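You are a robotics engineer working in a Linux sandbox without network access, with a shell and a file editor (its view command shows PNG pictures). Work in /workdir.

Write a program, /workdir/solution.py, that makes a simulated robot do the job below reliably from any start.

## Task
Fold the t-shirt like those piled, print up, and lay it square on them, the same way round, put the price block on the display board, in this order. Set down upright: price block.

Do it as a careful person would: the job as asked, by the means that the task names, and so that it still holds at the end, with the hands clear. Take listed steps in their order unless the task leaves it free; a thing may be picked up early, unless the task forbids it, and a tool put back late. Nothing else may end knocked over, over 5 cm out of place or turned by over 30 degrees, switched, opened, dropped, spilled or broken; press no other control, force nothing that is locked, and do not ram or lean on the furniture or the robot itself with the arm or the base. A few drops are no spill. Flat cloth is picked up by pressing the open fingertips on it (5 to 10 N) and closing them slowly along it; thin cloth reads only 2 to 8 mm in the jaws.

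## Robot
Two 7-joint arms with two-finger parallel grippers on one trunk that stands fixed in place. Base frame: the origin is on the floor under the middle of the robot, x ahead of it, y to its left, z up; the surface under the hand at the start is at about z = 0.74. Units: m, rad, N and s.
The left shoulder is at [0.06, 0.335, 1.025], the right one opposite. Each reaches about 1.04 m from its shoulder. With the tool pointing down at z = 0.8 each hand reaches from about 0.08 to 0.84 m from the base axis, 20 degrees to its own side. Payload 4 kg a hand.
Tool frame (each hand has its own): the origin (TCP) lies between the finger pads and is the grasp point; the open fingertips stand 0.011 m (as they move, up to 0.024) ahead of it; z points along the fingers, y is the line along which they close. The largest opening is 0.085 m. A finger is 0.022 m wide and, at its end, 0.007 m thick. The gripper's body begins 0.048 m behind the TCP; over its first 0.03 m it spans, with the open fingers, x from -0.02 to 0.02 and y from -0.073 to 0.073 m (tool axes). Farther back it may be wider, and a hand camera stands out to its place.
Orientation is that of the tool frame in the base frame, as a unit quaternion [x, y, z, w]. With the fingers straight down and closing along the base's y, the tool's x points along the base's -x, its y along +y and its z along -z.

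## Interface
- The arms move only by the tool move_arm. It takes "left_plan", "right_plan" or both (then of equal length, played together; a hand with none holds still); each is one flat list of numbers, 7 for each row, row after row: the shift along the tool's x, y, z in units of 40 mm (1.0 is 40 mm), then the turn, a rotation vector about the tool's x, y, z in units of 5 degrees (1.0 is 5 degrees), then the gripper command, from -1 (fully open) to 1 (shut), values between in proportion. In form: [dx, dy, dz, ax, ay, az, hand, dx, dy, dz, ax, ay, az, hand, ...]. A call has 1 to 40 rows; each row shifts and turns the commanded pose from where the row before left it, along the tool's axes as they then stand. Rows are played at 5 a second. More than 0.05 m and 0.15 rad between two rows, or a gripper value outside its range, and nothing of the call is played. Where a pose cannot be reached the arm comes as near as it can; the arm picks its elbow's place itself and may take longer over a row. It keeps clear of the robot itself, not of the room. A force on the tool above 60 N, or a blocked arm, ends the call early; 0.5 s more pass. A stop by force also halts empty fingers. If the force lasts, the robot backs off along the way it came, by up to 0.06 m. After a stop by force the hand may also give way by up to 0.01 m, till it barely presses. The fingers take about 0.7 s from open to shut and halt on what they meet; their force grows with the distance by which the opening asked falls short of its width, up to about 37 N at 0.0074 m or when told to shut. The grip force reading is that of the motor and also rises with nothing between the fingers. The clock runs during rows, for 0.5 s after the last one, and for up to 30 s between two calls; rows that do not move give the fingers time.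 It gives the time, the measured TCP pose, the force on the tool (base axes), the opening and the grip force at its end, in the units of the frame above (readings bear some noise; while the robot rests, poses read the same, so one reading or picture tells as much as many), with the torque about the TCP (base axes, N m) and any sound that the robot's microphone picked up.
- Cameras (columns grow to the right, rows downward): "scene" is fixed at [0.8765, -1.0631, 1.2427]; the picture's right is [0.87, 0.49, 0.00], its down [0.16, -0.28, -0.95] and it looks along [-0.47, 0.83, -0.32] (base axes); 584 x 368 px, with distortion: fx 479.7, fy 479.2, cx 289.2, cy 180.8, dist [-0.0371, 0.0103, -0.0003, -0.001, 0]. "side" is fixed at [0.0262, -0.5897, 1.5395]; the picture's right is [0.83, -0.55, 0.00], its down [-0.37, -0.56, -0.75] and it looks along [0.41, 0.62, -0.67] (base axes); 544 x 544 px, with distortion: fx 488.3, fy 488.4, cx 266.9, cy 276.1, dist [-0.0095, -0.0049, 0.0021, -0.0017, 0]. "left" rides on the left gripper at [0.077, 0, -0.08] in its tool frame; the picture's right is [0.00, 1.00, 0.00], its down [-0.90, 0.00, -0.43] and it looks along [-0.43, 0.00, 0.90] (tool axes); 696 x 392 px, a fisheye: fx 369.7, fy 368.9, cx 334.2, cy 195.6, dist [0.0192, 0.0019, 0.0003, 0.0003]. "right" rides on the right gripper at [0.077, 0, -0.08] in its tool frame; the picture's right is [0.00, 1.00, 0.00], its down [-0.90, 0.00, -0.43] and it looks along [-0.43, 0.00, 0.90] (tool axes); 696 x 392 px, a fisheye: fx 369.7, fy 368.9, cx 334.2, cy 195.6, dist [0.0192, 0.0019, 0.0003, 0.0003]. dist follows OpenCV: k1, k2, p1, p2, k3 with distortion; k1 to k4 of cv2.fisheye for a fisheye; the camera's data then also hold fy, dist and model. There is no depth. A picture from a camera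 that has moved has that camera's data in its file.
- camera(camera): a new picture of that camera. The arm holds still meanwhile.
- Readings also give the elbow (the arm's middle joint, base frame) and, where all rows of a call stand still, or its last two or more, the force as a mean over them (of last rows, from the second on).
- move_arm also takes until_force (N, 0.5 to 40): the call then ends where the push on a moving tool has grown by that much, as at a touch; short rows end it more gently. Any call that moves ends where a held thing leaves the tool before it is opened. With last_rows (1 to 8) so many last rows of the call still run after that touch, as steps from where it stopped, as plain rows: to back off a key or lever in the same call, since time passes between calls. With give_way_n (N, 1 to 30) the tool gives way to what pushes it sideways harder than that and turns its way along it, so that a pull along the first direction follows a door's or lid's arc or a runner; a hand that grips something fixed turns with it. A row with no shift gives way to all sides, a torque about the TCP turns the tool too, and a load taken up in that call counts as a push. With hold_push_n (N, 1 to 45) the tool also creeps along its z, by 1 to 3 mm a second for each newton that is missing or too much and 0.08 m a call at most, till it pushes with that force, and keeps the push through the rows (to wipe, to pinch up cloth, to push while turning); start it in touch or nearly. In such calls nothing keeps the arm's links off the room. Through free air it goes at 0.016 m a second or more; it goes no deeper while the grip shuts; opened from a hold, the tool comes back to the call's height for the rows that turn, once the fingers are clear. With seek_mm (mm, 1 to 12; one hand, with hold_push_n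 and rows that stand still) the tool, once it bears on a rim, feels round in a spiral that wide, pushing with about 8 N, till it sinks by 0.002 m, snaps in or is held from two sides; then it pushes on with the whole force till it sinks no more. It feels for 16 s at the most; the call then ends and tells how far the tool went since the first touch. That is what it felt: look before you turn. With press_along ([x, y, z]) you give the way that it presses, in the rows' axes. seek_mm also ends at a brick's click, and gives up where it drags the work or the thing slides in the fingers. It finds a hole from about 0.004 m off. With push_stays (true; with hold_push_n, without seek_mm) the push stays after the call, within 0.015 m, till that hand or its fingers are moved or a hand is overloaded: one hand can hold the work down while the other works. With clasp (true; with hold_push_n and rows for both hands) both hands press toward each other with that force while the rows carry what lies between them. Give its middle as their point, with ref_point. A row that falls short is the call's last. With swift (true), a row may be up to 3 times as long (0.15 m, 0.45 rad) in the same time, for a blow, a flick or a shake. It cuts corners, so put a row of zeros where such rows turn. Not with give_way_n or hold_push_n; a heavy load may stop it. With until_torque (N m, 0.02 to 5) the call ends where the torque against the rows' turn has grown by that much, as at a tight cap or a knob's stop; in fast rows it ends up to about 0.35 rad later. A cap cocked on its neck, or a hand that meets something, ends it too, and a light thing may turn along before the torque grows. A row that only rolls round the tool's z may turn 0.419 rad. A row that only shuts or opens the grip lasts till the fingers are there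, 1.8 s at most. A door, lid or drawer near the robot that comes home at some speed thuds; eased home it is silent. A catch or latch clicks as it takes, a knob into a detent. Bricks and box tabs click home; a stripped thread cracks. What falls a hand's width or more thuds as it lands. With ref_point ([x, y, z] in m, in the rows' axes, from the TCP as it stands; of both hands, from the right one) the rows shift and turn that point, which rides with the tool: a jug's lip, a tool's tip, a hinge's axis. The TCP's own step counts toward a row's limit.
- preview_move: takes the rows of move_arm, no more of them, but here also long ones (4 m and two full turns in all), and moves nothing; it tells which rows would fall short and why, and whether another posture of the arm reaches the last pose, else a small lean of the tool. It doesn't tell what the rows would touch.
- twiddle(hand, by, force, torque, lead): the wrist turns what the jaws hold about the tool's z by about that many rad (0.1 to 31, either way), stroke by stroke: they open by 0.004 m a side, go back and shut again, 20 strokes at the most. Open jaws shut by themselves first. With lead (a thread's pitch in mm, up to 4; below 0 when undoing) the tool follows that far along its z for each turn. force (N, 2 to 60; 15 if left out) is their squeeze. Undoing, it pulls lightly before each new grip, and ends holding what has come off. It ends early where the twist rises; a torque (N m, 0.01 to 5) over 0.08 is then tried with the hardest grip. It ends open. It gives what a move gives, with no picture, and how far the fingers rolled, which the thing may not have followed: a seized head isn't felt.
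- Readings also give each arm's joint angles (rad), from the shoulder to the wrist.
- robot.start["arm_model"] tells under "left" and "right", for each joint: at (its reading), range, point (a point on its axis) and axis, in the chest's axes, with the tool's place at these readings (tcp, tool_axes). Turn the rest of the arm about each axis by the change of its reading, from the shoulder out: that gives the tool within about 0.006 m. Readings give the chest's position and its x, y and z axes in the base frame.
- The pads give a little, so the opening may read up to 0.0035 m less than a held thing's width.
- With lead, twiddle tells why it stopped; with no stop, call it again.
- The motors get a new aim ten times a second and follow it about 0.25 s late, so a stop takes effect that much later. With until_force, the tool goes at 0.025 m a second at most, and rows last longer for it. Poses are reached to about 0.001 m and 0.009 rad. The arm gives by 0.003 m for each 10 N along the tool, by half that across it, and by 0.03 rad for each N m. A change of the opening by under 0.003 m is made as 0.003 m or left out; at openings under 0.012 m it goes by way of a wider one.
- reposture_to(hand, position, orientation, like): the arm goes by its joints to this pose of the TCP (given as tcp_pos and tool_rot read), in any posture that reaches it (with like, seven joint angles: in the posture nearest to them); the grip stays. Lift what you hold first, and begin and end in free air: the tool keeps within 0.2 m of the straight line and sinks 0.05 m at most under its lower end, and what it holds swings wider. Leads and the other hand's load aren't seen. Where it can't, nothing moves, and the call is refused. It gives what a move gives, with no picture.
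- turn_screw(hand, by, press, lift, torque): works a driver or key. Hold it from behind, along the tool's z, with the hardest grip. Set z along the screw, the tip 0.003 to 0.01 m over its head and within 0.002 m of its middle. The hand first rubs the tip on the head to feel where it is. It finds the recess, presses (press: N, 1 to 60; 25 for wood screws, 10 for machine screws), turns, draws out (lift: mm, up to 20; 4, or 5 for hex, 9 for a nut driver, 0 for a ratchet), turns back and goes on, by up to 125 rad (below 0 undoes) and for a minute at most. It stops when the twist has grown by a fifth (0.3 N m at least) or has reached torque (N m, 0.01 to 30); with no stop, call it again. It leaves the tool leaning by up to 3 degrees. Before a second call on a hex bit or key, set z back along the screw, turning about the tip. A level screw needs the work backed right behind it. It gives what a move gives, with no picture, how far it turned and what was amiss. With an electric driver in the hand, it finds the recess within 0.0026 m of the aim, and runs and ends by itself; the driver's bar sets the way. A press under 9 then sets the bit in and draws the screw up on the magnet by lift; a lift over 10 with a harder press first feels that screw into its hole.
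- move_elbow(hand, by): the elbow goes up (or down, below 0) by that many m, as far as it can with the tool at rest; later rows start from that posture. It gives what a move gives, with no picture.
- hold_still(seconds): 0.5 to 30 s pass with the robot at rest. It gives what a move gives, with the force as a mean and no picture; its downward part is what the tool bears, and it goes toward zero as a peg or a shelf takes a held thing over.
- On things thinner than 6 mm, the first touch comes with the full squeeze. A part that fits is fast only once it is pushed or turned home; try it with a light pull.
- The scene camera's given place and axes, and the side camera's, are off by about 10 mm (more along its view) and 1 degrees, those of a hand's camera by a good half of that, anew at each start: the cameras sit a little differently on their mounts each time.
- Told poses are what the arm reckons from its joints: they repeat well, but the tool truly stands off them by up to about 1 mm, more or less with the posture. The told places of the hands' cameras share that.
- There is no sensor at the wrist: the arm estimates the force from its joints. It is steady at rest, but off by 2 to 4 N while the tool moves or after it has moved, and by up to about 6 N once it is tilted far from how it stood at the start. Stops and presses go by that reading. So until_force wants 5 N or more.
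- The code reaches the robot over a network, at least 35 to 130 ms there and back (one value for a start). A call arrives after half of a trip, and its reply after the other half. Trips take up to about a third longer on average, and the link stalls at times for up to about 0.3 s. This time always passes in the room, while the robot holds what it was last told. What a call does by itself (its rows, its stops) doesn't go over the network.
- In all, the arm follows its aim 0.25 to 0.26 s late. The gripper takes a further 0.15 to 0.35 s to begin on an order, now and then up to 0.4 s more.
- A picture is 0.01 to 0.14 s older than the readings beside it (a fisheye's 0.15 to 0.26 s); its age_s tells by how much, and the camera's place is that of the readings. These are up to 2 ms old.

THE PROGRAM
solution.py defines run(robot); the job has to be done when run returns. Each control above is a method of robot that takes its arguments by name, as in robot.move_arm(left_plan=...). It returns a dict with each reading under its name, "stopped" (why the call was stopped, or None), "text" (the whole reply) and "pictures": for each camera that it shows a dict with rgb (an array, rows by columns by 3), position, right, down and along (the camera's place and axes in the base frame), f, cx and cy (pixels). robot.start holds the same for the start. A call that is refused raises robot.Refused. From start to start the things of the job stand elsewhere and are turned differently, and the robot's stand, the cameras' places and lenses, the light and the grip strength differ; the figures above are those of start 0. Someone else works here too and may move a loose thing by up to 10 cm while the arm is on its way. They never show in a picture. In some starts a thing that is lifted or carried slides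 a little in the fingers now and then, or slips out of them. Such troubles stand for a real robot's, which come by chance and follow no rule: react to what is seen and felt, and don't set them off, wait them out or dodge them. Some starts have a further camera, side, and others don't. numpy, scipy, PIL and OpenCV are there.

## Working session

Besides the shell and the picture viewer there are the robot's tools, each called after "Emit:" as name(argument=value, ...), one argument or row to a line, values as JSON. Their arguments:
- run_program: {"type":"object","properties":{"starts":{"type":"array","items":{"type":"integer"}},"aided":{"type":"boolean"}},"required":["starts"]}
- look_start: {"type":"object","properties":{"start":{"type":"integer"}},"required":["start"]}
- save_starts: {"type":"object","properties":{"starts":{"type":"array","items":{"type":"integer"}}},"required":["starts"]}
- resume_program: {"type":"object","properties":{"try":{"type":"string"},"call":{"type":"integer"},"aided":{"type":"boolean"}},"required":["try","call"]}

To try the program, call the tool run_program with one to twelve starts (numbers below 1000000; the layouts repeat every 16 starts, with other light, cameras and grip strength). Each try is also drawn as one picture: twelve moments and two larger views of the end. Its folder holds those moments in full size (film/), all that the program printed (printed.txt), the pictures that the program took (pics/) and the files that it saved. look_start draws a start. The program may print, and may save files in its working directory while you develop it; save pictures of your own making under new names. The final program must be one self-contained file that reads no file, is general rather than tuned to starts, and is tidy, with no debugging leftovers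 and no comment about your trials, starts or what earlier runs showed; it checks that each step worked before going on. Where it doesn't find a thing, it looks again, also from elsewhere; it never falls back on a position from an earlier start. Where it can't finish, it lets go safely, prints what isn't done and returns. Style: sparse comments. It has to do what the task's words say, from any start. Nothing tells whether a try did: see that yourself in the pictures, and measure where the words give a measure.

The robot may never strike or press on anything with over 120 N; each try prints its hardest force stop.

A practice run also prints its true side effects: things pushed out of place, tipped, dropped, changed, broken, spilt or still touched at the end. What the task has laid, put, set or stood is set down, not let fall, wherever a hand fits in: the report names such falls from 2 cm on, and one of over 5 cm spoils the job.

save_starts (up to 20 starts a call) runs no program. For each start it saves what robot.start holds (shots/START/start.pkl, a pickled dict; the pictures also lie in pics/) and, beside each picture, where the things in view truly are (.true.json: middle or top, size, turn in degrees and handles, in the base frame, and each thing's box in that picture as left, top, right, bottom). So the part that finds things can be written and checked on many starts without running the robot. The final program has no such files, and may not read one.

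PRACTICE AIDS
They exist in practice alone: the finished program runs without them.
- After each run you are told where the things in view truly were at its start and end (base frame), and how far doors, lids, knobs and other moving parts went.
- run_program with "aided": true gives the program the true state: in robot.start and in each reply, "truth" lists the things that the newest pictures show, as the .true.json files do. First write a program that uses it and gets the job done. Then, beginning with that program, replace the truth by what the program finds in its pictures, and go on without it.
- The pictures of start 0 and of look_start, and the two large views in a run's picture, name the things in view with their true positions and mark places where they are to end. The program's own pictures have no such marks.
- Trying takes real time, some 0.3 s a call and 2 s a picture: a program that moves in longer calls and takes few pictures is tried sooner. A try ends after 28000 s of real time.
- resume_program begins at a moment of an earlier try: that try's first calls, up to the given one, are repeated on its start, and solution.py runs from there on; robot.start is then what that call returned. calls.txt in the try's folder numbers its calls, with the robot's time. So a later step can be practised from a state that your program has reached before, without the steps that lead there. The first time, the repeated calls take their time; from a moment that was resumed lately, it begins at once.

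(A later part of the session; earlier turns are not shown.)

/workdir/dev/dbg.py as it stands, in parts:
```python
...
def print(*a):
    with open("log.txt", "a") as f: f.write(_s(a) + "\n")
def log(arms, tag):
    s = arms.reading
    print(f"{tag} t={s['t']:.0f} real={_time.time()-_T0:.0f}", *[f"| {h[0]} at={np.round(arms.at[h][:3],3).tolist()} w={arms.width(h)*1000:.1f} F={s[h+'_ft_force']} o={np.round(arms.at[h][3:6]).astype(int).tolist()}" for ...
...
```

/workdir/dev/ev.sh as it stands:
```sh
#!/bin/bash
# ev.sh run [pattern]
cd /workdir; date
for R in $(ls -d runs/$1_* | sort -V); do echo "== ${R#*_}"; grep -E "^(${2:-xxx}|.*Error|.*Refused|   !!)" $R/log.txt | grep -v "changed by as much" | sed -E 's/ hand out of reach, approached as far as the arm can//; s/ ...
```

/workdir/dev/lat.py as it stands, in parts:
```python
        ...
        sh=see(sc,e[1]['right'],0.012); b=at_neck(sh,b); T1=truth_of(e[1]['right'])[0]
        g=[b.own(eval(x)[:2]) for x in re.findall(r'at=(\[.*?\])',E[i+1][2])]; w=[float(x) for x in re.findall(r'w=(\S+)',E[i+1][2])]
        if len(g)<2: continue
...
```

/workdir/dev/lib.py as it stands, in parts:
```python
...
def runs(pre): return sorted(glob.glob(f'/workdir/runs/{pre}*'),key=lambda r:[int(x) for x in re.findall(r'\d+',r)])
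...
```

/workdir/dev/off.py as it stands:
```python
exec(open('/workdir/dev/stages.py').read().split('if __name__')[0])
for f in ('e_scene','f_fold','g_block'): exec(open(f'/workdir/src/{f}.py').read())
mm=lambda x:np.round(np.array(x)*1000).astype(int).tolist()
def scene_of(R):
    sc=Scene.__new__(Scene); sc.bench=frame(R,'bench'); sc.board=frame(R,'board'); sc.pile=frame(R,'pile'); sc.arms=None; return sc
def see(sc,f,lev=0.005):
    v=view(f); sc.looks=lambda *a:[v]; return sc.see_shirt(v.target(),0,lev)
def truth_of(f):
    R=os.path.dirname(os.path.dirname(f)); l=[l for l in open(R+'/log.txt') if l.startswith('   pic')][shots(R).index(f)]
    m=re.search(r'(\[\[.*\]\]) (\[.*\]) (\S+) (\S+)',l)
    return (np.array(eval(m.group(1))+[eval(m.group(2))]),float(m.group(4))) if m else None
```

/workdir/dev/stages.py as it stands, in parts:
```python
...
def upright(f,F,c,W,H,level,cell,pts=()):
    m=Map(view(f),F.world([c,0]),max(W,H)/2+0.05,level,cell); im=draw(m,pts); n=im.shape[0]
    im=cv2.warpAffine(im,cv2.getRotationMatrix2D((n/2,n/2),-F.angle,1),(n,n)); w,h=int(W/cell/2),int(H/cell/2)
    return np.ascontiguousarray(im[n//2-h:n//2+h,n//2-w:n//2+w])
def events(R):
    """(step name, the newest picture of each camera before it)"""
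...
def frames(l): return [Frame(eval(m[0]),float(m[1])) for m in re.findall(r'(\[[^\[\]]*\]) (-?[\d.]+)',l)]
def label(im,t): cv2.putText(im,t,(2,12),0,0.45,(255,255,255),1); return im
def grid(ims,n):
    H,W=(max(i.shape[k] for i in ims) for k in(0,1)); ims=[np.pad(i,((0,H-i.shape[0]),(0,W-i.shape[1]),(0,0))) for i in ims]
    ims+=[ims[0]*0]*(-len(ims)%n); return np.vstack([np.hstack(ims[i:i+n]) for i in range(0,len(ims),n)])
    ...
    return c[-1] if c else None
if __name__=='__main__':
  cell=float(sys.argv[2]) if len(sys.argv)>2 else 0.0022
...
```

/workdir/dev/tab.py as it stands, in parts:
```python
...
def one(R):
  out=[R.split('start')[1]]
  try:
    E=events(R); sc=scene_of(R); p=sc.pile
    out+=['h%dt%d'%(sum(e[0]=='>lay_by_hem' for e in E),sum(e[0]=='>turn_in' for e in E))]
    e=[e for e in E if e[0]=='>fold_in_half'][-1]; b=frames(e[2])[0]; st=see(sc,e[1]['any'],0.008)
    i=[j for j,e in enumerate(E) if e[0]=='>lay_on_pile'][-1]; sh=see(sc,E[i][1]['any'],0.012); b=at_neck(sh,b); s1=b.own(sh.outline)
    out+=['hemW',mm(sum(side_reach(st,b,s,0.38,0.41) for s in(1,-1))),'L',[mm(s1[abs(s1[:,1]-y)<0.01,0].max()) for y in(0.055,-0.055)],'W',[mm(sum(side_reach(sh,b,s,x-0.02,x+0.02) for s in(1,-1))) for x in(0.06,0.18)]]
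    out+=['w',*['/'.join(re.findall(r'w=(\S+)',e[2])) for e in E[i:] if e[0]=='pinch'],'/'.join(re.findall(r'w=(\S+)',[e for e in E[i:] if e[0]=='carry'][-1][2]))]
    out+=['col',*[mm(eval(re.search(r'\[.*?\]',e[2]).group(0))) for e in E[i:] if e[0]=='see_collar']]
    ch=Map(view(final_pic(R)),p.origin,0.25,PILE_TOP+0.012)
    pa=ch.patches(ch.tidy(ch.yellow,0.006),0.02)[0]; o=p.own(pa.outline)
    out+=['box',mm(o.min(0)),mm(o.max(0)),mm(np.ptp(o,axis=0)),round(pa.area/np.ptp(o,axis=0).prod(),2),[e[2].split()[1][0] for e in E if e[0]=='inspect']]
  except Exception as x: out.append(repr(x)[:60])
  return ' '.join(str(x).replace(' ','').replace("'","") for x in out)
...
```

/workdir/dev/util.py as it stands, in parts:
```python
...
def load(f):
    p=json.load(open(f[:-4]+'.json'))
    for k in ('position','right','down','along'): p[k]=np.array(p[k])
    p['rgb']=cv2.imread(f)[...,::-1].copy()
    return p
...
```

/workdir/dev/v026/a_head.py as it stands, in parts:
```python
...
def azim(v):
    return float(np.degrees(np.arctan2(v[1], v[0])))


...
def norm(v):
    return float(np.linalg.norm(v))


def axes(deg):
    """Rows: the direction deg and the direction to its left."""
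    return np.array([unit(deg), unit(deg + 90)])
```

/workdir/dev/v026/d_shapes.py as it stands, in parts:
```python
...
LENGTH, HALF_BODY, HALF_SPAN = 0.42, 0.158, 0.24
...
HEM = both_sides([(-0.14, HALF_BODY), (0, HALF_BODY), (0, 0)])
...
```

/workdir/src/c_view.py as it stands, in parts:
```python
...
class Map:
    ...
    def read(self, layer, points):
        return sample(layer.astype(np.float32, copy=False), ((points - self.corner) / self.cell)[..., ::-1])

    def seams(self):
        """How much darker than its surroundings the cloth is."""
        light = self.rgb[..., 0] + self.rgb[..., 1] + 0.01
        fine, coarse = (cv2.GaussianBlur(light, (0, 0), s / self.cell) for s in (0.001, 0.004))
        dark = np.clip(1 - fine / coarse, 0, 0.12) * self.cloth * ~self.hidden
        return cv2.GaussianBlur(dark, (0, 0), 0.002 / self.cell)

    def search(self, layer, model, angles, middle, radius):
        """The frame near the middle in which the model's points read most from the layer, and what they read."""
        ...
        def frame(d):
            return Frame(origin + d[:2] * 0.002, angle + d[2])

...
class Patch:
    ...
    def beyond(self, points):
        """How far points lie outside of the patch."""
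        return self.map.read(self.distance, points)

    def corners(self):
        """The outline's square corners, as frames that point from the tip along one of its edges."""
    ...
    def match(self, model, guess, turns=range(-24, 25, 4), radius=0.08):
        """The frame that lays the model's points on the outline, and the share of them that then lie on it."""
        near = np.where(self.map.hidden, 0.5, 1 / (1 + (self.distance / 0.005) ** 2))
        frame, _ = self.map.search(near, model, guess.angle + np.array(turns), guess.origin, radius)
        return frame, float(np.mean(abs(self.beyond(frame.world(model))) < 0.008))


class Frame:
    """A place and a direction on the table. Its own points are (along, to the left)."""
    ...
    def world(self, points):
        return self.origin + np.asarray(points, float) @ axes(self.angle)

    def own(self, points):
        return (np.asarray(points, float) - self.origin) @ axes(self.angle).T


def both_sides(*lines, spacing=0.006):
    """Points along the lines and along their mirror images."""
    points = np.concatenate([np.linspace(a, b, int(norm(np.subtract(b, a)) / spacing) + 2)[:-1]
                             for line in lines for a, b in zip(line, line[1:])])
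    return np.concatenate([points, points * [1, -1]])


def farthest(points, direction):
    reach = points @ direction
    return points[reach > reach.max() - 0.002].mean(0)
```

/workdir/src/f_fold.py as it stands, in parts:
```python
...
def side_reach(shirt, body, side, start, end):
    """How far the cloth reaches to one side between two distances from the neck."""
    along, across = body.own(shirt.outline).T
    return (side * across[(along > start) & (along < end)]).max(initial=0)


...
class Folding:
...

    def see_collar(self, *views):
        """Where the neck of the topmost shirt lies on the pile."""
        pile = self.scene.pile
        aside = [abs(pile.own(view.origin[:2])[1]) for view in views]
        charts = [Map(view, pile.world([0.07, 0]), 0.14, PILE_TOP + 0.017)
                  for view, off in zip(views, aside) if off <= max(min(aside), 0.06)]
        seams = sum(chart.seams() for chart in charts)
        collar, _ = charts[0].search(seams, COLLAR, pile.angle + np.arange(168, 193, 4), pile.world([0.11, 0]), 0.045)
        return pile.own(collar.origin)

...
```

```bash
cd /workdir && cat > dev/seq.py <<'E'
exec(open('/workdir/dev/off.py').read())
rows=[]; N=int(os.environ.get('N',9))
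for R in runs(sys.argv[1]):
    k=R.split('start')[1]
    if len(sys.argv)>2 and k not in sys.argv[2:]: continue
    E=events(R); b=frame(R,'bench'); ims=[]
    i0=next((i for i,e in enumerate(E) if e[0] in('>unfold','>take_back')),0)
    for i,e in enumerate(E):
        if i>i0 and e[0]=='shirt':
            nxt=[]
            for x in E[i+1:]:
                if x[0]=='shirt': break
                nxt.append(x)
            hem=[x for x in nxt if x[0]=='hem_frame']; pts=[]; t=''
            if hem:
                w=hem[0][2].split(); f=frames(hem[0][2])[0]; t=w[-3][:4]; pts=[f.world(HEM*[int(w[-2]),1])[::3]] if float(w[-3])>0.55 else []
            t+=' '+''.join({'>lay_by_hem':'X' if 'True' in x[2] else 'H','>lay_by_corners':'C','>unfold':'U','>put_down':'!','>fold_side':'F'}.get(x[0],'') for x in nxt)
            ims.append(label(upright(e[1]['any'],b,0.22,0.62,0.58,0.005,0.004,pts),k+' '+t))
    rows+=(ims+[ims[0]*0]*N)[:N]
cv2.imwrite('/tmp/m1.jpg',grid(rows,N))
E
python3 dev/seq.py 028; dev/ev.sh 028 "Trouble in (go|pinch|carry|spr)" 60 | uniq -c | tr '\n' ' ' | sed 's/== /\n/g; s/  */ /g' | cut -c1-420
```

```text
 1 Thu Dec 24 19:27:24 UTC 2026 1 
start32 1 !! 86 stopped in right hand): the arm was blocked; the co 1 Trouble in go stopped in right hand): the arm was blocked; t 1 Trouble in carry stopped in right hand): the arm was blocked 1 Trouble in go a hand did not get there 1 Trouble in spread a hand did not get there 1 Trouble in spread the t-shirt would not lie flat 1 
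start33 1 Trouble in spread the t-shirt would not lie flat 1 !! 128 stopped in left hand): the held thing left the too 1 Trouble in go stopped in left hand): the held thing left the 1 Trouble in carry stopped in left hand): the held thing left 1 
start34 1 Trouble in go a hand did not get there 1 Trouble in pinch a hand did not get there 1 Trouble in go a hand did not get there 1 Trouble in spread a hand did not get there 1 !! 185 stopped in left hand): the arm was blocked (arm ne 1 Trouble in go stopped in left hand): the arm was blocked (ar 1 Trouble in carry stopped in left hand): the arm was blocked 1 Trouble in spread the t-shirt would not lie flat 1 
start35 1 
start36 1 Trouble in spread the t-shirt would not lie flat 1 Trouble in spread the t-shirt is not to be seen 1 
start37 1 !! 35 left: row 18: the arm would meet the other arm; sho 1 !! 37 left: row 3: the arm would meet the other arm; shor 1 !! 39 left: row 2: the arm would meet the other arm; shor 1 !! 40 right: row 1 [0.963, 0.656, -0.019, 1.005, 0.26, 1. 1 
start39 1 Trouble in go a hand did not get there 1 Trouble in pinch a hand did not get there 1 Trouble in go a hand did not get there 1 Trouble in spread a hand did not get there 1 Trouble in spread the t-shirt would not lie flat 1 Trouble in go a hand did not get there 1 Trouble in pinch a hand did not get there 1 Trouble in go a hand did not get there 1 Trouble in spread a hand did not get there 1 
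start41 1 
start44 2 Trouble in spread the t-shirt would not lie flat 1 
start45 1 
start46 1 Trouble in spread the t-shirt would not lie flat 2 Trouble in pinch the fingers caught no cloth 1 Trouble in spread the t-shirt would not lie flat 1 
start47 
```

View /tmp/m1.jpg

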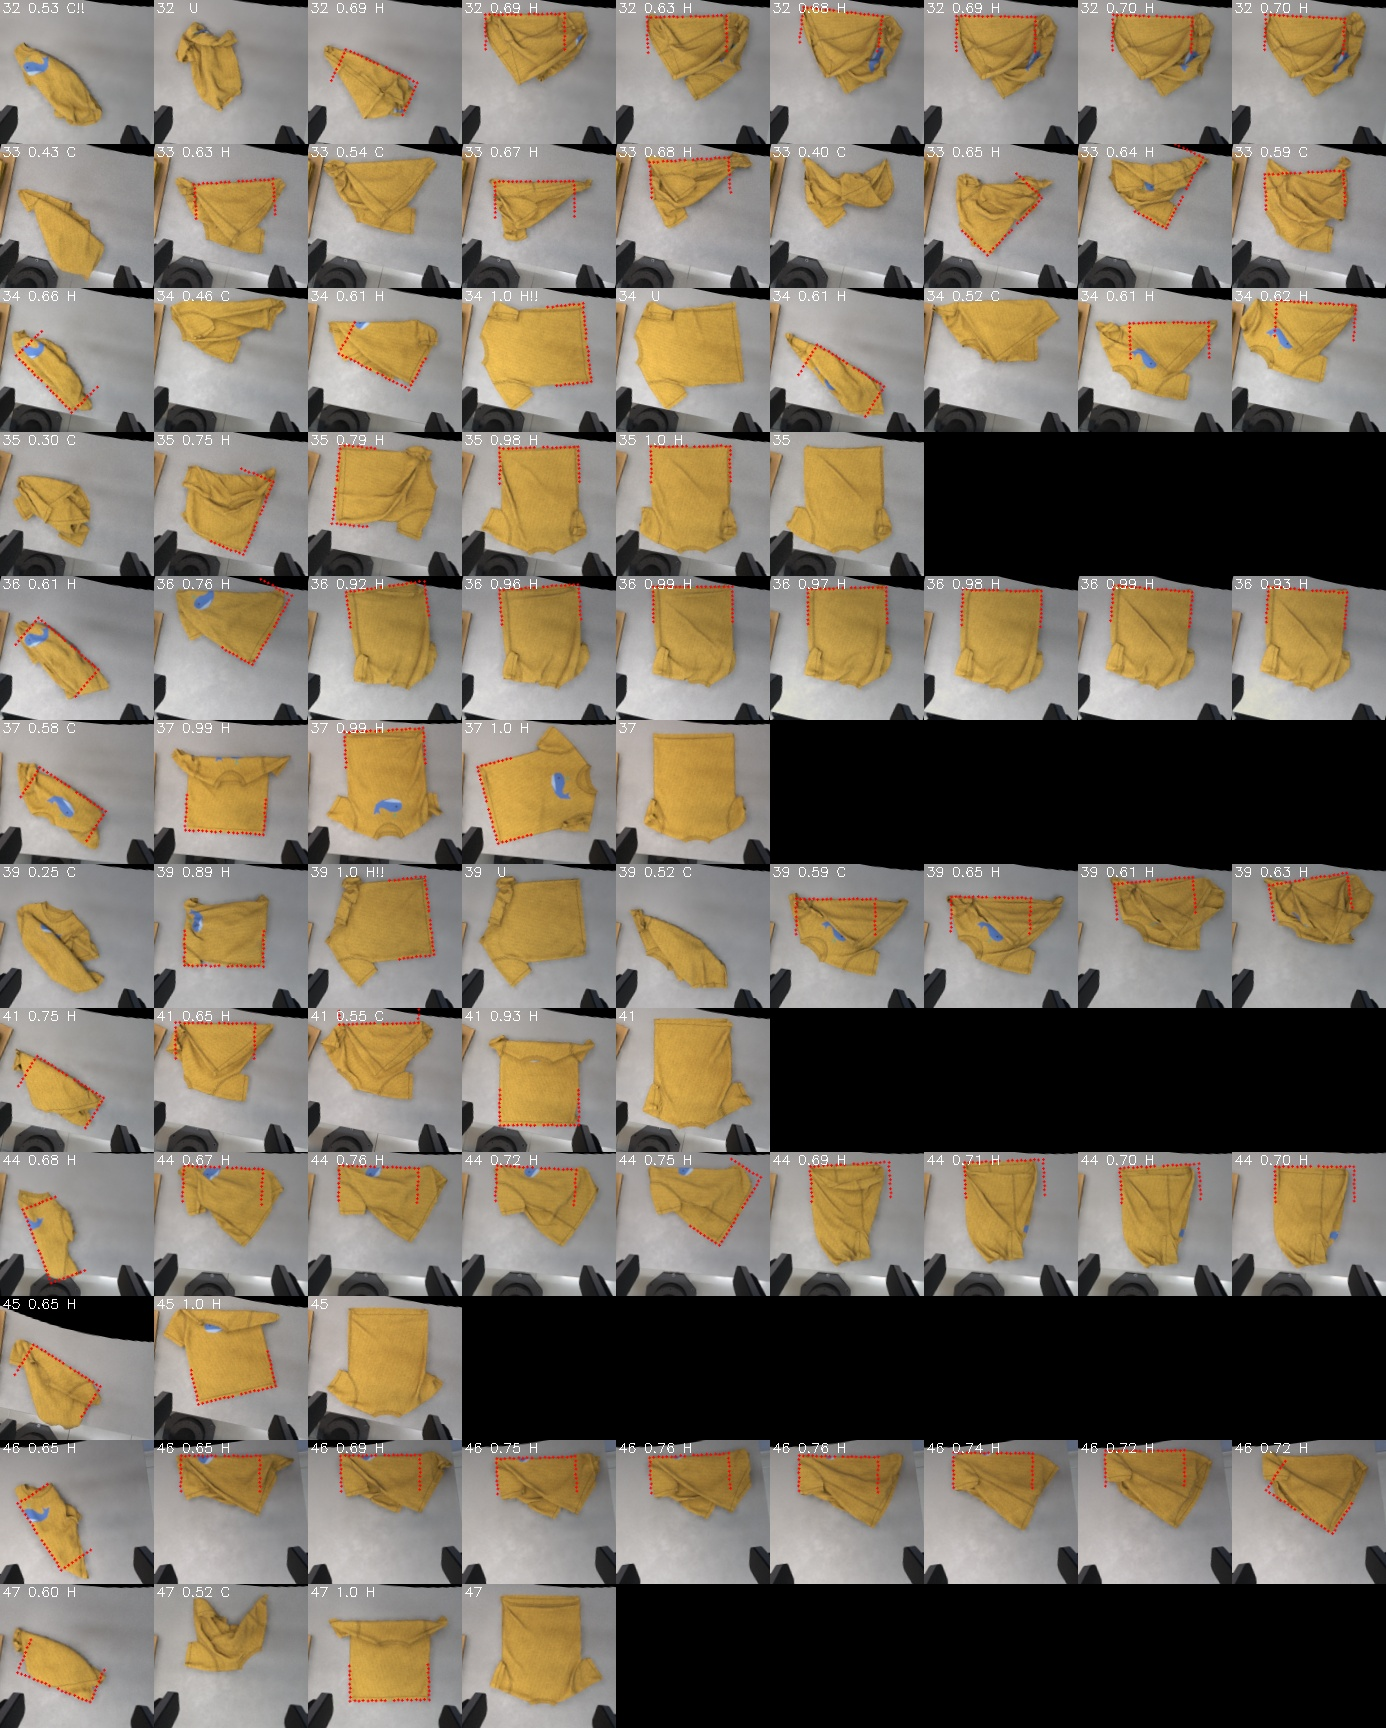

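```bash
cd /workdir && cat > dev/reg.py <<'E'
exec(open('/workdir/dev/off.py').read())
from multiprocessing import Pool
def one(R):
  try:
    cv2.setNumThreads(1)
    first=open(R+'/log.txt').readline()
    if 'True' in first and first[0]=='{': return
    E=events(R); sc=scene_of(R)
    i=[j for j,e in enumerate(E) if e[0]=='>lay_on_pile'][0]; b=frames(E[i][2])[0]; sh=see(sc,E[i][1]['any'],0.012); s1=b.own(sh.outline)
    pl=[e for e in E[i:] if e[0]=='pinch'][0][2]
    at=[b.own(np.array(eval(x)[:2])) for x in re.findall(r'at=(\[.*?\])',pl)]; o=[eval(x) for x in re.findall(r'o=(\[.*?\])',pl)]
    w=[float(x) for x in re.findall(r'w=(\S+)',[e for e in E[i:] if e[0]=='carry'][1][2])]
    o2=[eval(x) for x in re.findall(r'o=(\[.*?\])',[e for e in E[i:] if e[0]=='carry'][1][2])]
    col=[mm(eval(re.search(r'\[.*?\]',e[2]).group(0)))[1] for e in E[i:] if e[0]=='see_collar']
    mid=sum(s*side_reach(sh,b,s,0.02,0.06) for s in(1,-1))/2
    k=int(R.split('start')[1])
    return (k%16,R[-11:-8],k,col,'skew',mm((at[0][0]-at[1][0])/2),'mid',mm((at[0][1]+at[1][1])/2),mm(mid),'w',w,'lean',[np.round(axes(b.angle)@x[:2]).astype(int).tolist()+[round(x[2]-b.angle)] for x in o],'hang',[np.round(axes(sc.pile.angle)@x[:2]).astype(int).tolist() for x in o2],'pile',round(sc.pile.angle))
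  except Exception as x: pass
if __name__=='__main__':
  A=sorted(a for a in Pool(6).map(one,sum((runs(a) for a in sys.argv[1:]),[])) if a)
  pickle.dump(A,open('/tmp/reg.pkl','wb'))
  for a in A: print(*[str(x).replace(' ','') for x in a])
E
python3 dev/reg.py 025 026 028
```

```text
0 026 80 [-25,-6,-1] skew -6 mid 12 -3 w [6.8,7.1] lean [[0,-27,-90],[0,27,90]] hang [[20,-29],[34,30]] pile 18
0 028 32 [-11,-8] skew -4 mid 4 -8 w [5.6,6.8] lean [[0,-27,-90],[0,27,90]] hang [[20,-29],[34,30]] pile 18
1 026 81 [-15,-7,-3] skew -5 mid 9 -3 w [5.8,6.8] lean [[0,-27,-90],[0,27,90]] hang [[24,-28],[37,31]] pile 4
2 026 82 [-21,8,-1] skew -5 mid 10 -2 w [6.0,6.4] lean [[0,-27,-90],[0,27,90]] hang [[20,-29],[30,30]] pile 4
2 028 34 [5,1] skew 0 mid -1 -2 w [6.1,6.4] lean [[0,-27,-90],[0,27,90]] hang [[20,-29],[29,30]] pile 4
3 026 83 [-18,6,11] skew 1 mid 0 1 w [7.1,7.7] lean [[0,-27,-90],[0,27,90]] hang [[20,-28],[25,31]] pile -6
4 025 52 [-10,8] skew -1 mid -1 -4 w [6.4,7.1] lean [[0,-27,-90],[0,27,90]] hang [[20,-28],[20,28]] pile 3
4 028 36 [3,1] skew -1 mid -2 -3 w [5.9,8.1] lean [[0,-27,-90],[0,27,90]] hang [[20,-28],[20,28]] pile 3
5 025 37 [8,13] skew -2 mid 0 -6 w [7.2,7.5] lean [[0,-27,-90],[0,27,90]] hang [[20,-28],[35,36]] pile 4
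6 025 38 [11,15] skew -1 mid -6 -3 w [5.6,6.4] lean [[0,-33,-90],[0,27,90]] hang [[37,-22],[49,40]] pile -4
8 026 72 [-14,-18,-7] skew -1 mid 3 -5 w [5.6,6.4] lean [[0,-27,-90],[0,27,90]] hang [[20,-28],[30,30]] pile 9
9 026 73 [-1,-1] skew -5 mid 8 -3 w [5.2,6.4] lean [[0,-27,-90],[0,27,90]] hang [[33,-22],[32,36]] pile -11
10 026 74 [0,1] skew 3 mid -5 0 w [5.9,7.3] lean [[0,-27,-90],[0,27,90]] hang [[20,-28],[20,28]] pile -8
11 025 43 [-30,-11,-10] skew -7 mid 13 -3 w [6.0,7.5] lean [[0,-27,-90],[0,27,90]] hang [[20,-28],[24,32]] pile -8
11 026 75 [-15,8,-4] skew -6 mid 14 -7 w [4.8,6.5] lean [[0,-27,-90],[0,27,90]] hang [[20,-28],[24,31]] pile -8
12 025 44 [1,2] skew -1 mid -1 -2 w [6.6,6.2] lean [[0,-27,-90],[0,27,90]] hang [[29,-24],[44,40]] pile -2
12 026 76 [-18,1,7] skew -3 mid 9 2 w [6.1,7.2] lean [[0,-27,-90],[0,27,90]] hang [[27,-25],[43,40]] pile -2
12 028 44 [-10,1] skew -3 mid 3 -4 w [5.9,6.2] lean [[0,-27,-90],[0,27,90]] hang [[29,-24],[45,41]] pile -2
14 025 46 [-40,-28,-17,5] skew 1 mid 2 0 w [7.2,5.6] lean [[0,-26,-90],[0,57,90]] hang [[27,-15],[31,84]] pile -14
14 026 78 [-22,-5,-5] skew -2 mid 3 0 w [5.2,6.5] lean [[0,-27,-90],[0,57,90]] hang [[29,-12],[33,84]] pile -14
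14 028 46 [-21,-19,-15] skew -1 mid 2 0 w [6.8,6.8] lean [[0,-27,-90],[1,57,90]] hang [[27,-15],[32,84]] pile -14
15 025 47 [0,-3] skew -2 mid 1 -9 w [5.3,6.8] lean [[0,-27,-90],[0,27,90]] hang [[20,-28],[23,31]] pile -2
15 026 79 [5,7] skew -2 mid 2 -3 w [5.9,6.5] lean [[0,-27,-90],[0,27,90]] hang [[20,-28],[25,32]] pile -2
```

```bash
cd /workdir && cat > /tmp/t.py <<'E'
exec(open('/workdir/dev/off.py').read())
ims=[]
for R in ['026_start80','026_start82','026_start75','026_start76','026_start73','026_start83','026_start74','026_start79']:
    R='/workdir/runs/'+R; E=events(R); row=[]
    for name,H,c in(('>fold_in_half',0.46,0.21),('>lay_on_pile',0.26,0.105)):
        e=[e for e in E if e[0]==name][0]; b=frames(e[2])[0]
        row.append(upright(e[1]['any'],b,c,0.25,H,0.01,0.0015,[b.world(both_sides([(0,0),(0,0.095),(0.42,0.095),(0.42,0),(0,0)],spacing=0.02))]))
    ims.append(label(np.vstack(row),R[-2:]))
cv2.imwrite('/tmp/m1.jpg',grid(ims,8))
E
python3 /tmp/t.py
```

```text
(no output)
```

View /tmp/m1.jpg

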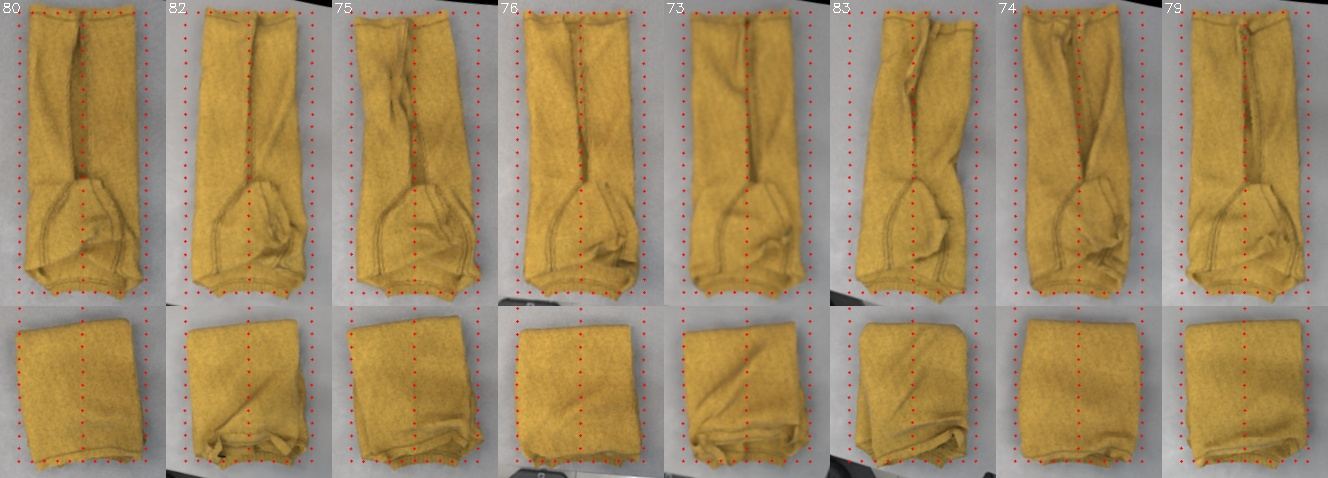

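```bash
cd /workdir && cat > /tmp/t.py <<'E'
exec(open('/workdir/dev/off.py').read())
from multiprocessing import Pool
A=pickle.load(open('/tmp/reg.pkl','rb'))
def one(a):
    cv2.setNumThreads(1)
    R=f'/workdir/runs/{a[1]}_start{a[2]}'; E=events(R); sc=scene_of(R)
    i=[j for j,e in enumerate(E) if e[0]=='>lay_on_pile'][0]; b=frames(E[i][2])[0]; sh=see(sc,E[i][1]['any'],0.012); o=b.own(sh.outline)
    st=np.arange(0.04,0.19,0.02); m=[sum(s*side_reach(sh,b,s,x-0.01,x+0.01) for s in(1,-1))/2 for x in st]; sl,of=np.polyfit(st,m,1)
    ys=np.arange(-0.05,0.051,0.01)+of+sl*0.2; fs=np.polyfit(ys,[o[abs(o[:,1]-y)<0.005,0].max() for y in ys],1)[0]
    tips=[farthest(o[abs(o[:,1]-s*0.06)<0.03],[-1,s*0.15]) for s in(1,-1)]; t=tips[0]-tips[1]
    return a[0],a[2],a[3][0],a[5],a[7],round(np.degrees(sl),1),mm(of),round(-np.degrees(fs),1),mm(np.mean(tips,0)[1]),round(azim(t)-90,1),round(a[10][1]-a[10][0],1)
B=Pool(6).map(one,A)
print('lay k off skew mid ang neckoff foldang tipmid tipang dw')
for b in B: print(*b)
B=np.array([b for b in B if b[0]!=14]); y=B[:,2]
for cols in([4],[5],[7],[8],[9],[4,8],[5,8],[4,9],[4,8,9],[4,7,8],[4,8,10]):
    X=np.c_[B[:,cols],np.ones(len(y))]; c=np.linalg.lstsq(X,y,rcond=None)[0]; print(cols,c.round(2),np.std(y-X@c).round(1))
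print(y.mean(),y.std())
E
python3 /tmp/t.py
```

```text
lay k off skew mid ang neckoff foldang tipmid tipang dw
0 80 -25 -6 12 6.7 -8 8.0 -3 5.2 0.3
0 32 -11 -4 4 4.3 -10 5.7 -2 4.6 1.2
1 81 -15 -5 9 4.3 -6 7.6 -13 4.6 1.0
2 82 -21 -5 10 4.8 -6 6.5 -11 2.5 0.4
2 34 5 0 -1 0.8 -3 1.4 -1 8.7 0.3
3 83 -18 1 0 -1.0 2 -0.9 5 -0.5 0.6
4 52 -10 -1 -1 0.9 -3 2.4 -2 -0.5 0.7
4 36 3 -1 -2 1.3 -5 0.9 -2 -0.3 2.2
5 37 8 -2 0 2.4 -9 1.7 -2 2.4 0.3
6 38 11 -1 -6 -1.6 -2 1.1 -2 3.1 0.8
8 72 -14 -1 3 2.9 -5 1.3 -11 2.2 0.8
9 73 -1 -5 8 5.8 -7 5.4 -1 2.4 1.2
10 74 0 3 -5 -2.2 3 -2.6 5 -2.0 1.4
11 43 -30 -7 13 6.2 -7 7.7 -19 5.7 1.5
11 75 -15 -6 14 8.0 -13 7.3 -13 1.9 1.7
12 44 1 -1 -1 1.0 -5 0.4 1 -3.0 -0.4
12 76 -18 -3 9 2.6 1 3.5 4 1.0 1.1
12 44 -10 -3 3 2.7 -5 3.8 -4 0.7 0.3
14 46 -40 1 2 0.1 0 -1.4 -12 0.7 -1.6
14 78 -22 -2 3 1.4 -1 2.9 -3 -0.1 1.3
14 46 -21 -1 2 1.1 -2 0.8 -6 -0.8 0.0
15 47 0 -2 1 4.8 -14 3.2 6 1.6 1.5
15 79 5 -2 2 2.0 -5 2.3 12 -0.9 0.6
[4] [-1.51 -2.31] 7.3
[5] [-2.28 -1.29] 9.6
[7] [-2.34  0.06] 9.0
[8] [ 0.86 -5.47] 9.5
[9] [-0.99 -5.81] 11.1
[4, 8] [-1.32  0.25 -2.31] 7.2
[5, 8] [-1.44  0.58 -2.15] 8.9
[4, 9] [-1.57  0.34 -2.75] 7.3
[4, 8, 9] [-1.37  0.34  0.61 -3.11] 7.0
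[4, 7, 8] [-2.06  1.79  0.36 -5.34] 6.8
[4, 8, 10] [-1.33  0.26  1.05 -3.18] 7.1
-7.75 11.458075754680626
```

```bash
cd /workdir && grep -B3 '!! 86' runs/028_start32/log.txt | cut -c1-420; grep -B3 '!! 185' runs/028_start34/log.txt | cut -c1-420;  grep -B2 -A7 '!! 35' runs/028_start37/log.txt | cut -c1-300; cat > /tmp/t.py <<'E'
exec(open('/workdir/dev/off.py').read())
from multiprocessing import Pool
def one(R):
    cv2.setNumThreads(1)
    E=events(R); sc=scene_of(R); out=[]; b=sc.bench
    for e in E:
        if e[0]=='hem_frame' or (e[0]=='>lay_by_hem' and '028' not in R):
            f=e[1]['any']; sh=see(sc,f); T=truth_of(f)[0][:2,:2]; C=np.array([c.origin for c in sh.corners()]); seams=sh.map.seams()
            for turn in(0,90,180,270):
                h,s=sh.match(HEM,Frame(sh.middle,b.angle+turn),range(-44,45,4),0.3)
                cs=h.world([[0,HALF_BODY],[0,-HALF_BODY]])
                err=min(np.linalg.norm(cs-T,axis=1).max(),np.linalg.norm(cs-T[::-1],axis=1).max())
                cd=max(np.linalg.norm(C-c,axis=1).min() for c in cs)
                inner=np.mean(sh.beyond(h.world(HEM*0.87-[0.02,0]))<0); outer=np.mean(sh.beyond(h.world(HEM*[0.7,1.15]+[0.02,0]))>0)
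                out.append((R[-11:]+f[-14:-10],turn,s,err,cd,inner,outer))
    return out
A=sum(Pool(6).map(one,runs('028')+runs('025')),[]); pickle.dump(A,open('/tmp/hem.pkl','wb'))
print('true'); 
for a in A:
    if a[3]<0.05 and (a[2]<0.9 or a[4]>0.02): print(a[0],a[1],np.round(a[2:],2))
print('false')
for a in A:
    if a[3]>=0.05 and a[2]>0.58 and (a[4]<0.04 or a[2]>0.78): print(a[0],a[1],np.round(a[2:],2))
E
python3 /tmp/t.py
```

```text
   pic 84 right truth [[0.441, -0.157, 0.742], [0.423, -0.317, 0.743], [0.594, -0.154, 0.744], [0.534, -0.021, 0.741]] [0.651, -0.01, 0.742] 0.36 0.794
is_edge True #84
pinch t=223 real=1056 | l at=[0.669, 0.023, 0.0] w=2.9 F=[-1.0, 0.1, 3.6] o=[0, 0, 48] | r at=[0.533, -0.016, 0.0] w=2.0 F=[1.5, 0.3, 3.8] o=[0, 0, 39]
   !! 86 stopped in row 19 (right hand): the arm was blocked; the commanded pose is now the measured one [0.361, 0.482, -0.339, 1.114, -0.065, 1.347, 0.279] [-0.731, 0.791, -1.452, 1.134, 0.4, 1.7, 1.243]
hem_frame [0.828, -0.201] 14.3 1.0 1 #182
>lay_by_hem #182   [0.828, -0.201] 14.3 1
pinch t=564 real=2515 | l at=[0.775, -0.069, 0.0] w=2.4 F=[0.6, 1.4, 1.7] o=[11, -31, -70] | r at=[0.847, -0.354, 0.0] w=3.5 F=[1.1, -0.7, 3.2] o=[19, -24, 128]
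   !! 185 stopped in row 20 (left hand): the arm was blocked (arm near the other arm); the commanded pose is now the measured one [1.237, 0.824, 0.538, 0.826, -0.25, 1.246, -1.777] [0.042, 0.988, -1.0, 0.649, 0.922, 1.604, 2.269]
>lay_by_hem #32   [0.852, -0.092] 8.7 1
pinch t=104 real=444 | l at=[0.808, 0.038, 0.0] w=2.3 F=[2.2, -2.6, 2.4] o=[13, -34, -69] | r at=[0.847, -0.229, 0.0] w=3.2 F=[0.2, -2.0, 2.0] o=[19, 37, 63]
   !! 35 left hand out of reach, approached as far as the arm can: row 18 (row 18: the arm would meet the other arm; short by 0.021 m and 0.105 rad) [1.07, 0.642, 0.414, 1.155, -0.093, 1.196, -1.424] [0.115, 0.935, -0.829, 0.735, 0.634, 1.321, 1.983]
   !! 37 left hand out of reach, approached as far as the arm can: row 3 (row 3: the arm would meet the other arm; short by 0.021 m and 0.105 rad) [1.127, 0.648, 0.452, 1.112, -0.091, 1.272, -1.587] [0.173, 0.946, -0.84, 0.66, 0.677, 1.403, 2.053]
   !! 39 left hand out of reach, approached as far as the arm can: row 2 (row 2: the arm would meet the other arm; short by 0.014 m and 0.07 rad) [0.963, 0.658, -0.019, 1.007, 0.26, 1.408, -1.997] [0.22, 0.955, -0.88, 0.597, 0.747, 1.473, 2.133]
   !! 40 right hand out of reach, approached as far as the arm can: row 1 [0.963, 0.656, -0.019, 1.005, 0.26, 1.41, -1.997] [0.222, 0.956, -0.88, 0.595, 0.747, 1.473, 2.133]
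carry t=123 real=557 | l at=[0.569, -0.439, 0.47] w=2.0 F=[2.9, -3.3, 0.5] o=[41, -52, 61] | r at=[0.835, -0.339, 0.47] w=2.3 F=[-1.3, -0.9, 0.3] o=[42, 2, 161]
carry t=128 real=591 | l at=[0.397, 0.014, 0.006] w=2.0 F=[-1.7, -2.0, 1.4] o=[14, 5, 61] | r at=[0.663, 0.115, 0.006] w=2.3 F=[-2.8, -3.2, 1.7] o=[5, 8, 161]
   pic 45 right truth [[0.674, 0.124, 0.76], [0.388, 0.02, 0.754], [0.505, -0.311, 0.753], [0.865, -0.154, 0.744]] [0.675, -0.324, 0.742] 0.96 0.767
shirt 0.0
true
028_start32/213 180 [0.76 0.03 0.02 1.   1.  ]
028_start32/221 180 [0.77 0.03 0.24 1.   1.  ]
028_start34/023 0 [0.49 0.03 0.03 0.   0.56]
028_start34/145 90 [0.51 0.04 0.03 0.   0.5 ]
028_start34/224 180 [0.56 0.01 0.01 0.   0.54]
028_start34/232 0 [0.72 0.03 0.03 0.86 1.  ]
028_start34/241 90 [0.77 0.02 0.02 0.93 1.  ]
028_start35/042 90 [0.8  0.02 0.02 1.   1.  ]
028_start35/054 180 [0.56 0.02 0.   0.   0.55]
028_start35/064 180 [0.56 0.01 0.01 0.   0.54]
028_start36/118 270 [0.76 0.05 0.04 0.86 1.  ]
028_start36/128 0 [0.92 0.04 0.03 1.   1.  ]
028_start36/128 180 [0.48 0.04 0.03 0.   0.58]
028_start36/136 0 [0.96 0.04 0.43 1.   1.  ]
028_start36/145 0 [0.99 0.05 0.32 1.   1.  ]
028_start36/153 0 [0.96 0.04 0.31 1.   1.  ]
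028_start36/161 180 [0.54 0.04 0.01 0.   0.55]
028_start36/169 180 [0.54 0.04 0.01 0.   0.56]
028_start36/177 180 [0.49 0.04 0.01 0.   0.56]
028_start36/185 180 [0.48 0.04 0.02 0.   0.56]
028_start36/193 180 [0.47 0.04 0.01 0.   0.55]
028_start36/201 180 [0.56 0.03 0.   0.   0.55]
028_start37/046 0 [1.   0.02 0.27 1.   1.  ]
028_start37/046 180 [0.52 0.02 0.27 0.   0.55]
028_start37/063 270 [0.54 0.02 0.01 0.   0.54]
028_start39/034 270 [0.68 0.04 0.03 0.75 1.  ]
028_start39/046 90 [0.49 0.04 0.04 0.   0.52]
028_start41/053 0 [0.51 0.03 0.02 0.   0.56]
028_start41/053 180 [0.95 0.03 0.02 1.   1.  ]
028_start44/022 0 [0.45 0.04 0.04 0.   0.55]
028_start44/116 270 [0.62 0.05 0.04 0.92 1.  ]
028_start45/035 0 [0.53 0.02 0.01 0.   0.55]
025_start38/022 0 [0.48 0.04 0.04 0.   0.54]
025_start43/022 0 [0.51 0.01 0.02 0.   0.56]
025_start54/022 0 [0.52 0.01 0.01 0.   0.55]
false
028_start32/213 0 [0.86 0.3  0.08 1.   0.73]
028_start32/213 90 [0.89 0.31 0.07 1.   0.92]
028_start32/221 0 [0.8  0.32 0.1  1.   0.66]
028_start32/230 0 [0.78 0.33 0.1  1.   0.61]
028_start33/106 270 [0.65 0.22 0.03 0.69 0.97]
028_start33/131 0 [0.81 0.33 0.06 1.   0.79]
028_start33/141 0 [0.79 0.33 0.09 1.   0.68]
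028_start34/023 90 [0.79 0.31 0.08 1.   0.87]
028_start34/023 270 [0.9  0.31 0.08 1.   0.86]
028_start34/134 180 [0.63 0.32 0.03 0.89 0.86]
028_start34/214 270 [0.79 0.31 0.06 1.   0.92]
028_start34/232 90 [0.75 0.31 0.01 0.89 0.92]
028_start34/232 270 [0.81 0.27 0.05 1.   0.91]
028_start34/241 0 [0.72 0.3  0.03 1.   0.86]
028_start36/023 0 [0.81 0.32 0.08 1.   0.68]
028_start36/023 90 [0.9  0.31 0.08 1.   0.88]
028_start36/145 90 [0.74 0.31 0.03 1.   0.78]
028_start36/153 90 [0.74 0.32 0.03 1.   0.77]
028_start36/161 90 [0.74 0.31 0.03 1.   0.76]
028_start36/169 90 [0.72 0.31 0.02 1.   0.8 ]
028_start36/177 90 [0.73 0.31 0.02 1.   0.8 ]
028_start36/193 90 [0.73 0.32 0.02 1.   0.83]
028_start36/201 90 [0.74 0.31 0.02 1.   0.86]
028_start37/033 270 [0.82 0.31 0.08 1.   0.9 ]
028_start39/034 180 [0.89 0.32 0.06 1.   1.  ]
028_start39/196 90 [0.67 0.31 0.04 0.84 0.91]
028_start41/053 270 [0.69 0.31 0.04 1.   0.91]
028_start44/125 270 [0.72 0.06 0.03 0.92 1.  ]
028_start44/186 0 [0.75 0.12 0.02 0.86 1.  ]
028_start44/195 0 [0.87 0.12 0.3  0.98 1.  ]
028_start44/203 0 [0.85 0.12 0.01 0.89 1.  ]
028_start44/245 0 [0.72 0.11 0.03 0.75 1.  ]
028_start44/260 0 [0.93 0.1  0.29 1.   1.  ]
028_start44/268 0 [0.99 0.09 0.31 1.   1.  ]
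028_start44/276 0 [0.98 0.09 0.31 1.   1.  ]
028_start44/283 0 [0.95 0.09 0.32 1.   1.  ]
028_start44/292 0 [0.94 0.09 0.31 1.   1.  ]
028_start44/301 0 [0.96 0.09 0.31 1.   1.  ]
028_start44/308 0 [0.97 0.09 0.03 1.   1.  ]
028_start44/317 0 [0.94 0.09 0.03 1.   1.  ]
028_start45/035 270 [0.78 0.32 0.09 1.   0.93]
028_start46s/02 0 [0.8  0.32 0.09 1.   0.65]
028_start46s/02 90 [0.81 0.31 0.08 1.   0.89]
028_start46s/02 270 [0.79 0.31 0.08 1.   0.9 ]
028_start46s/18 270 [0.67 0.14 0.02 0.96 1.  ]
028_start46s/24 180 [0.59 0.23 0.02 0.   0.39]
028_start46s/24 270 [0.64 0.2  0.03 0.89 0.9 ]
028_start46s/27 0 [0.66 0.21 0.03 0.91 0.75]
028_start47/043 0 [0.85 0.32 0.08 1.   0.75]
028_start47/043 90 [0.93 0.32 0.08 1.   0.91]
028_start47/043 270 [0.93 0.32 0.05 1.   0.94]
025_start33/025 0 [0.8  0.32 0.08 1.   0.66]
025_start33/025 270 [0.92 0.31 0.05 1.   0.91]
025_start36/023 0 [0.8  0.32 0.09 1.   0.63]
025_start36/023 90 [0.88 0.31 0.08 1.   0.88]
025_start36/023 270 [0.9  0.31 0.08 1.   0.89]
025_start44/022 0 [0.81 0.32 0.08 1.   0.66]
025_start44/022 90 [0.83 0.31 0.08 1.   0.89]
025_start44/022 270 [0.8  0.31 0.07 1.   0.9 ]
025_start45/022 0 [0.84 0.32 0.08 1.   0.71]
025_start45/022 90 [0.91 0.32 0.08 1.   0.9 ]
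025_start45/022 270 [0.93 0.31 0.04 1.   0.91]
025_start46s/02 0 [0.78 0.32 0.09 1.   0.64]
025_start46s/02 90 [0.83 0.32 0.08 1.   0.86]
025_start46s/02 270 [0.88 0.31 0.09 1.   0.87]
025_start47/023 0 [0.79 0.32 0.09 1.   0.66]
025_start47/023 90 [0.82 0.32 0.09 1.   0.87]
025_start47/023 270 [0.79 0.31 0.08 1.   0.89]
025_start52/025 0 [0.78 0.32 0.1  1.   0.69]
025_start52/025 90 [0.9  0.32 0.09 1.   0.9 ]
025_start52/025 270 [0.9  0.31 0.09 1.   0.87]
025_start54/022 90 [0.88 0.31 0.08 1.   0.89]
```

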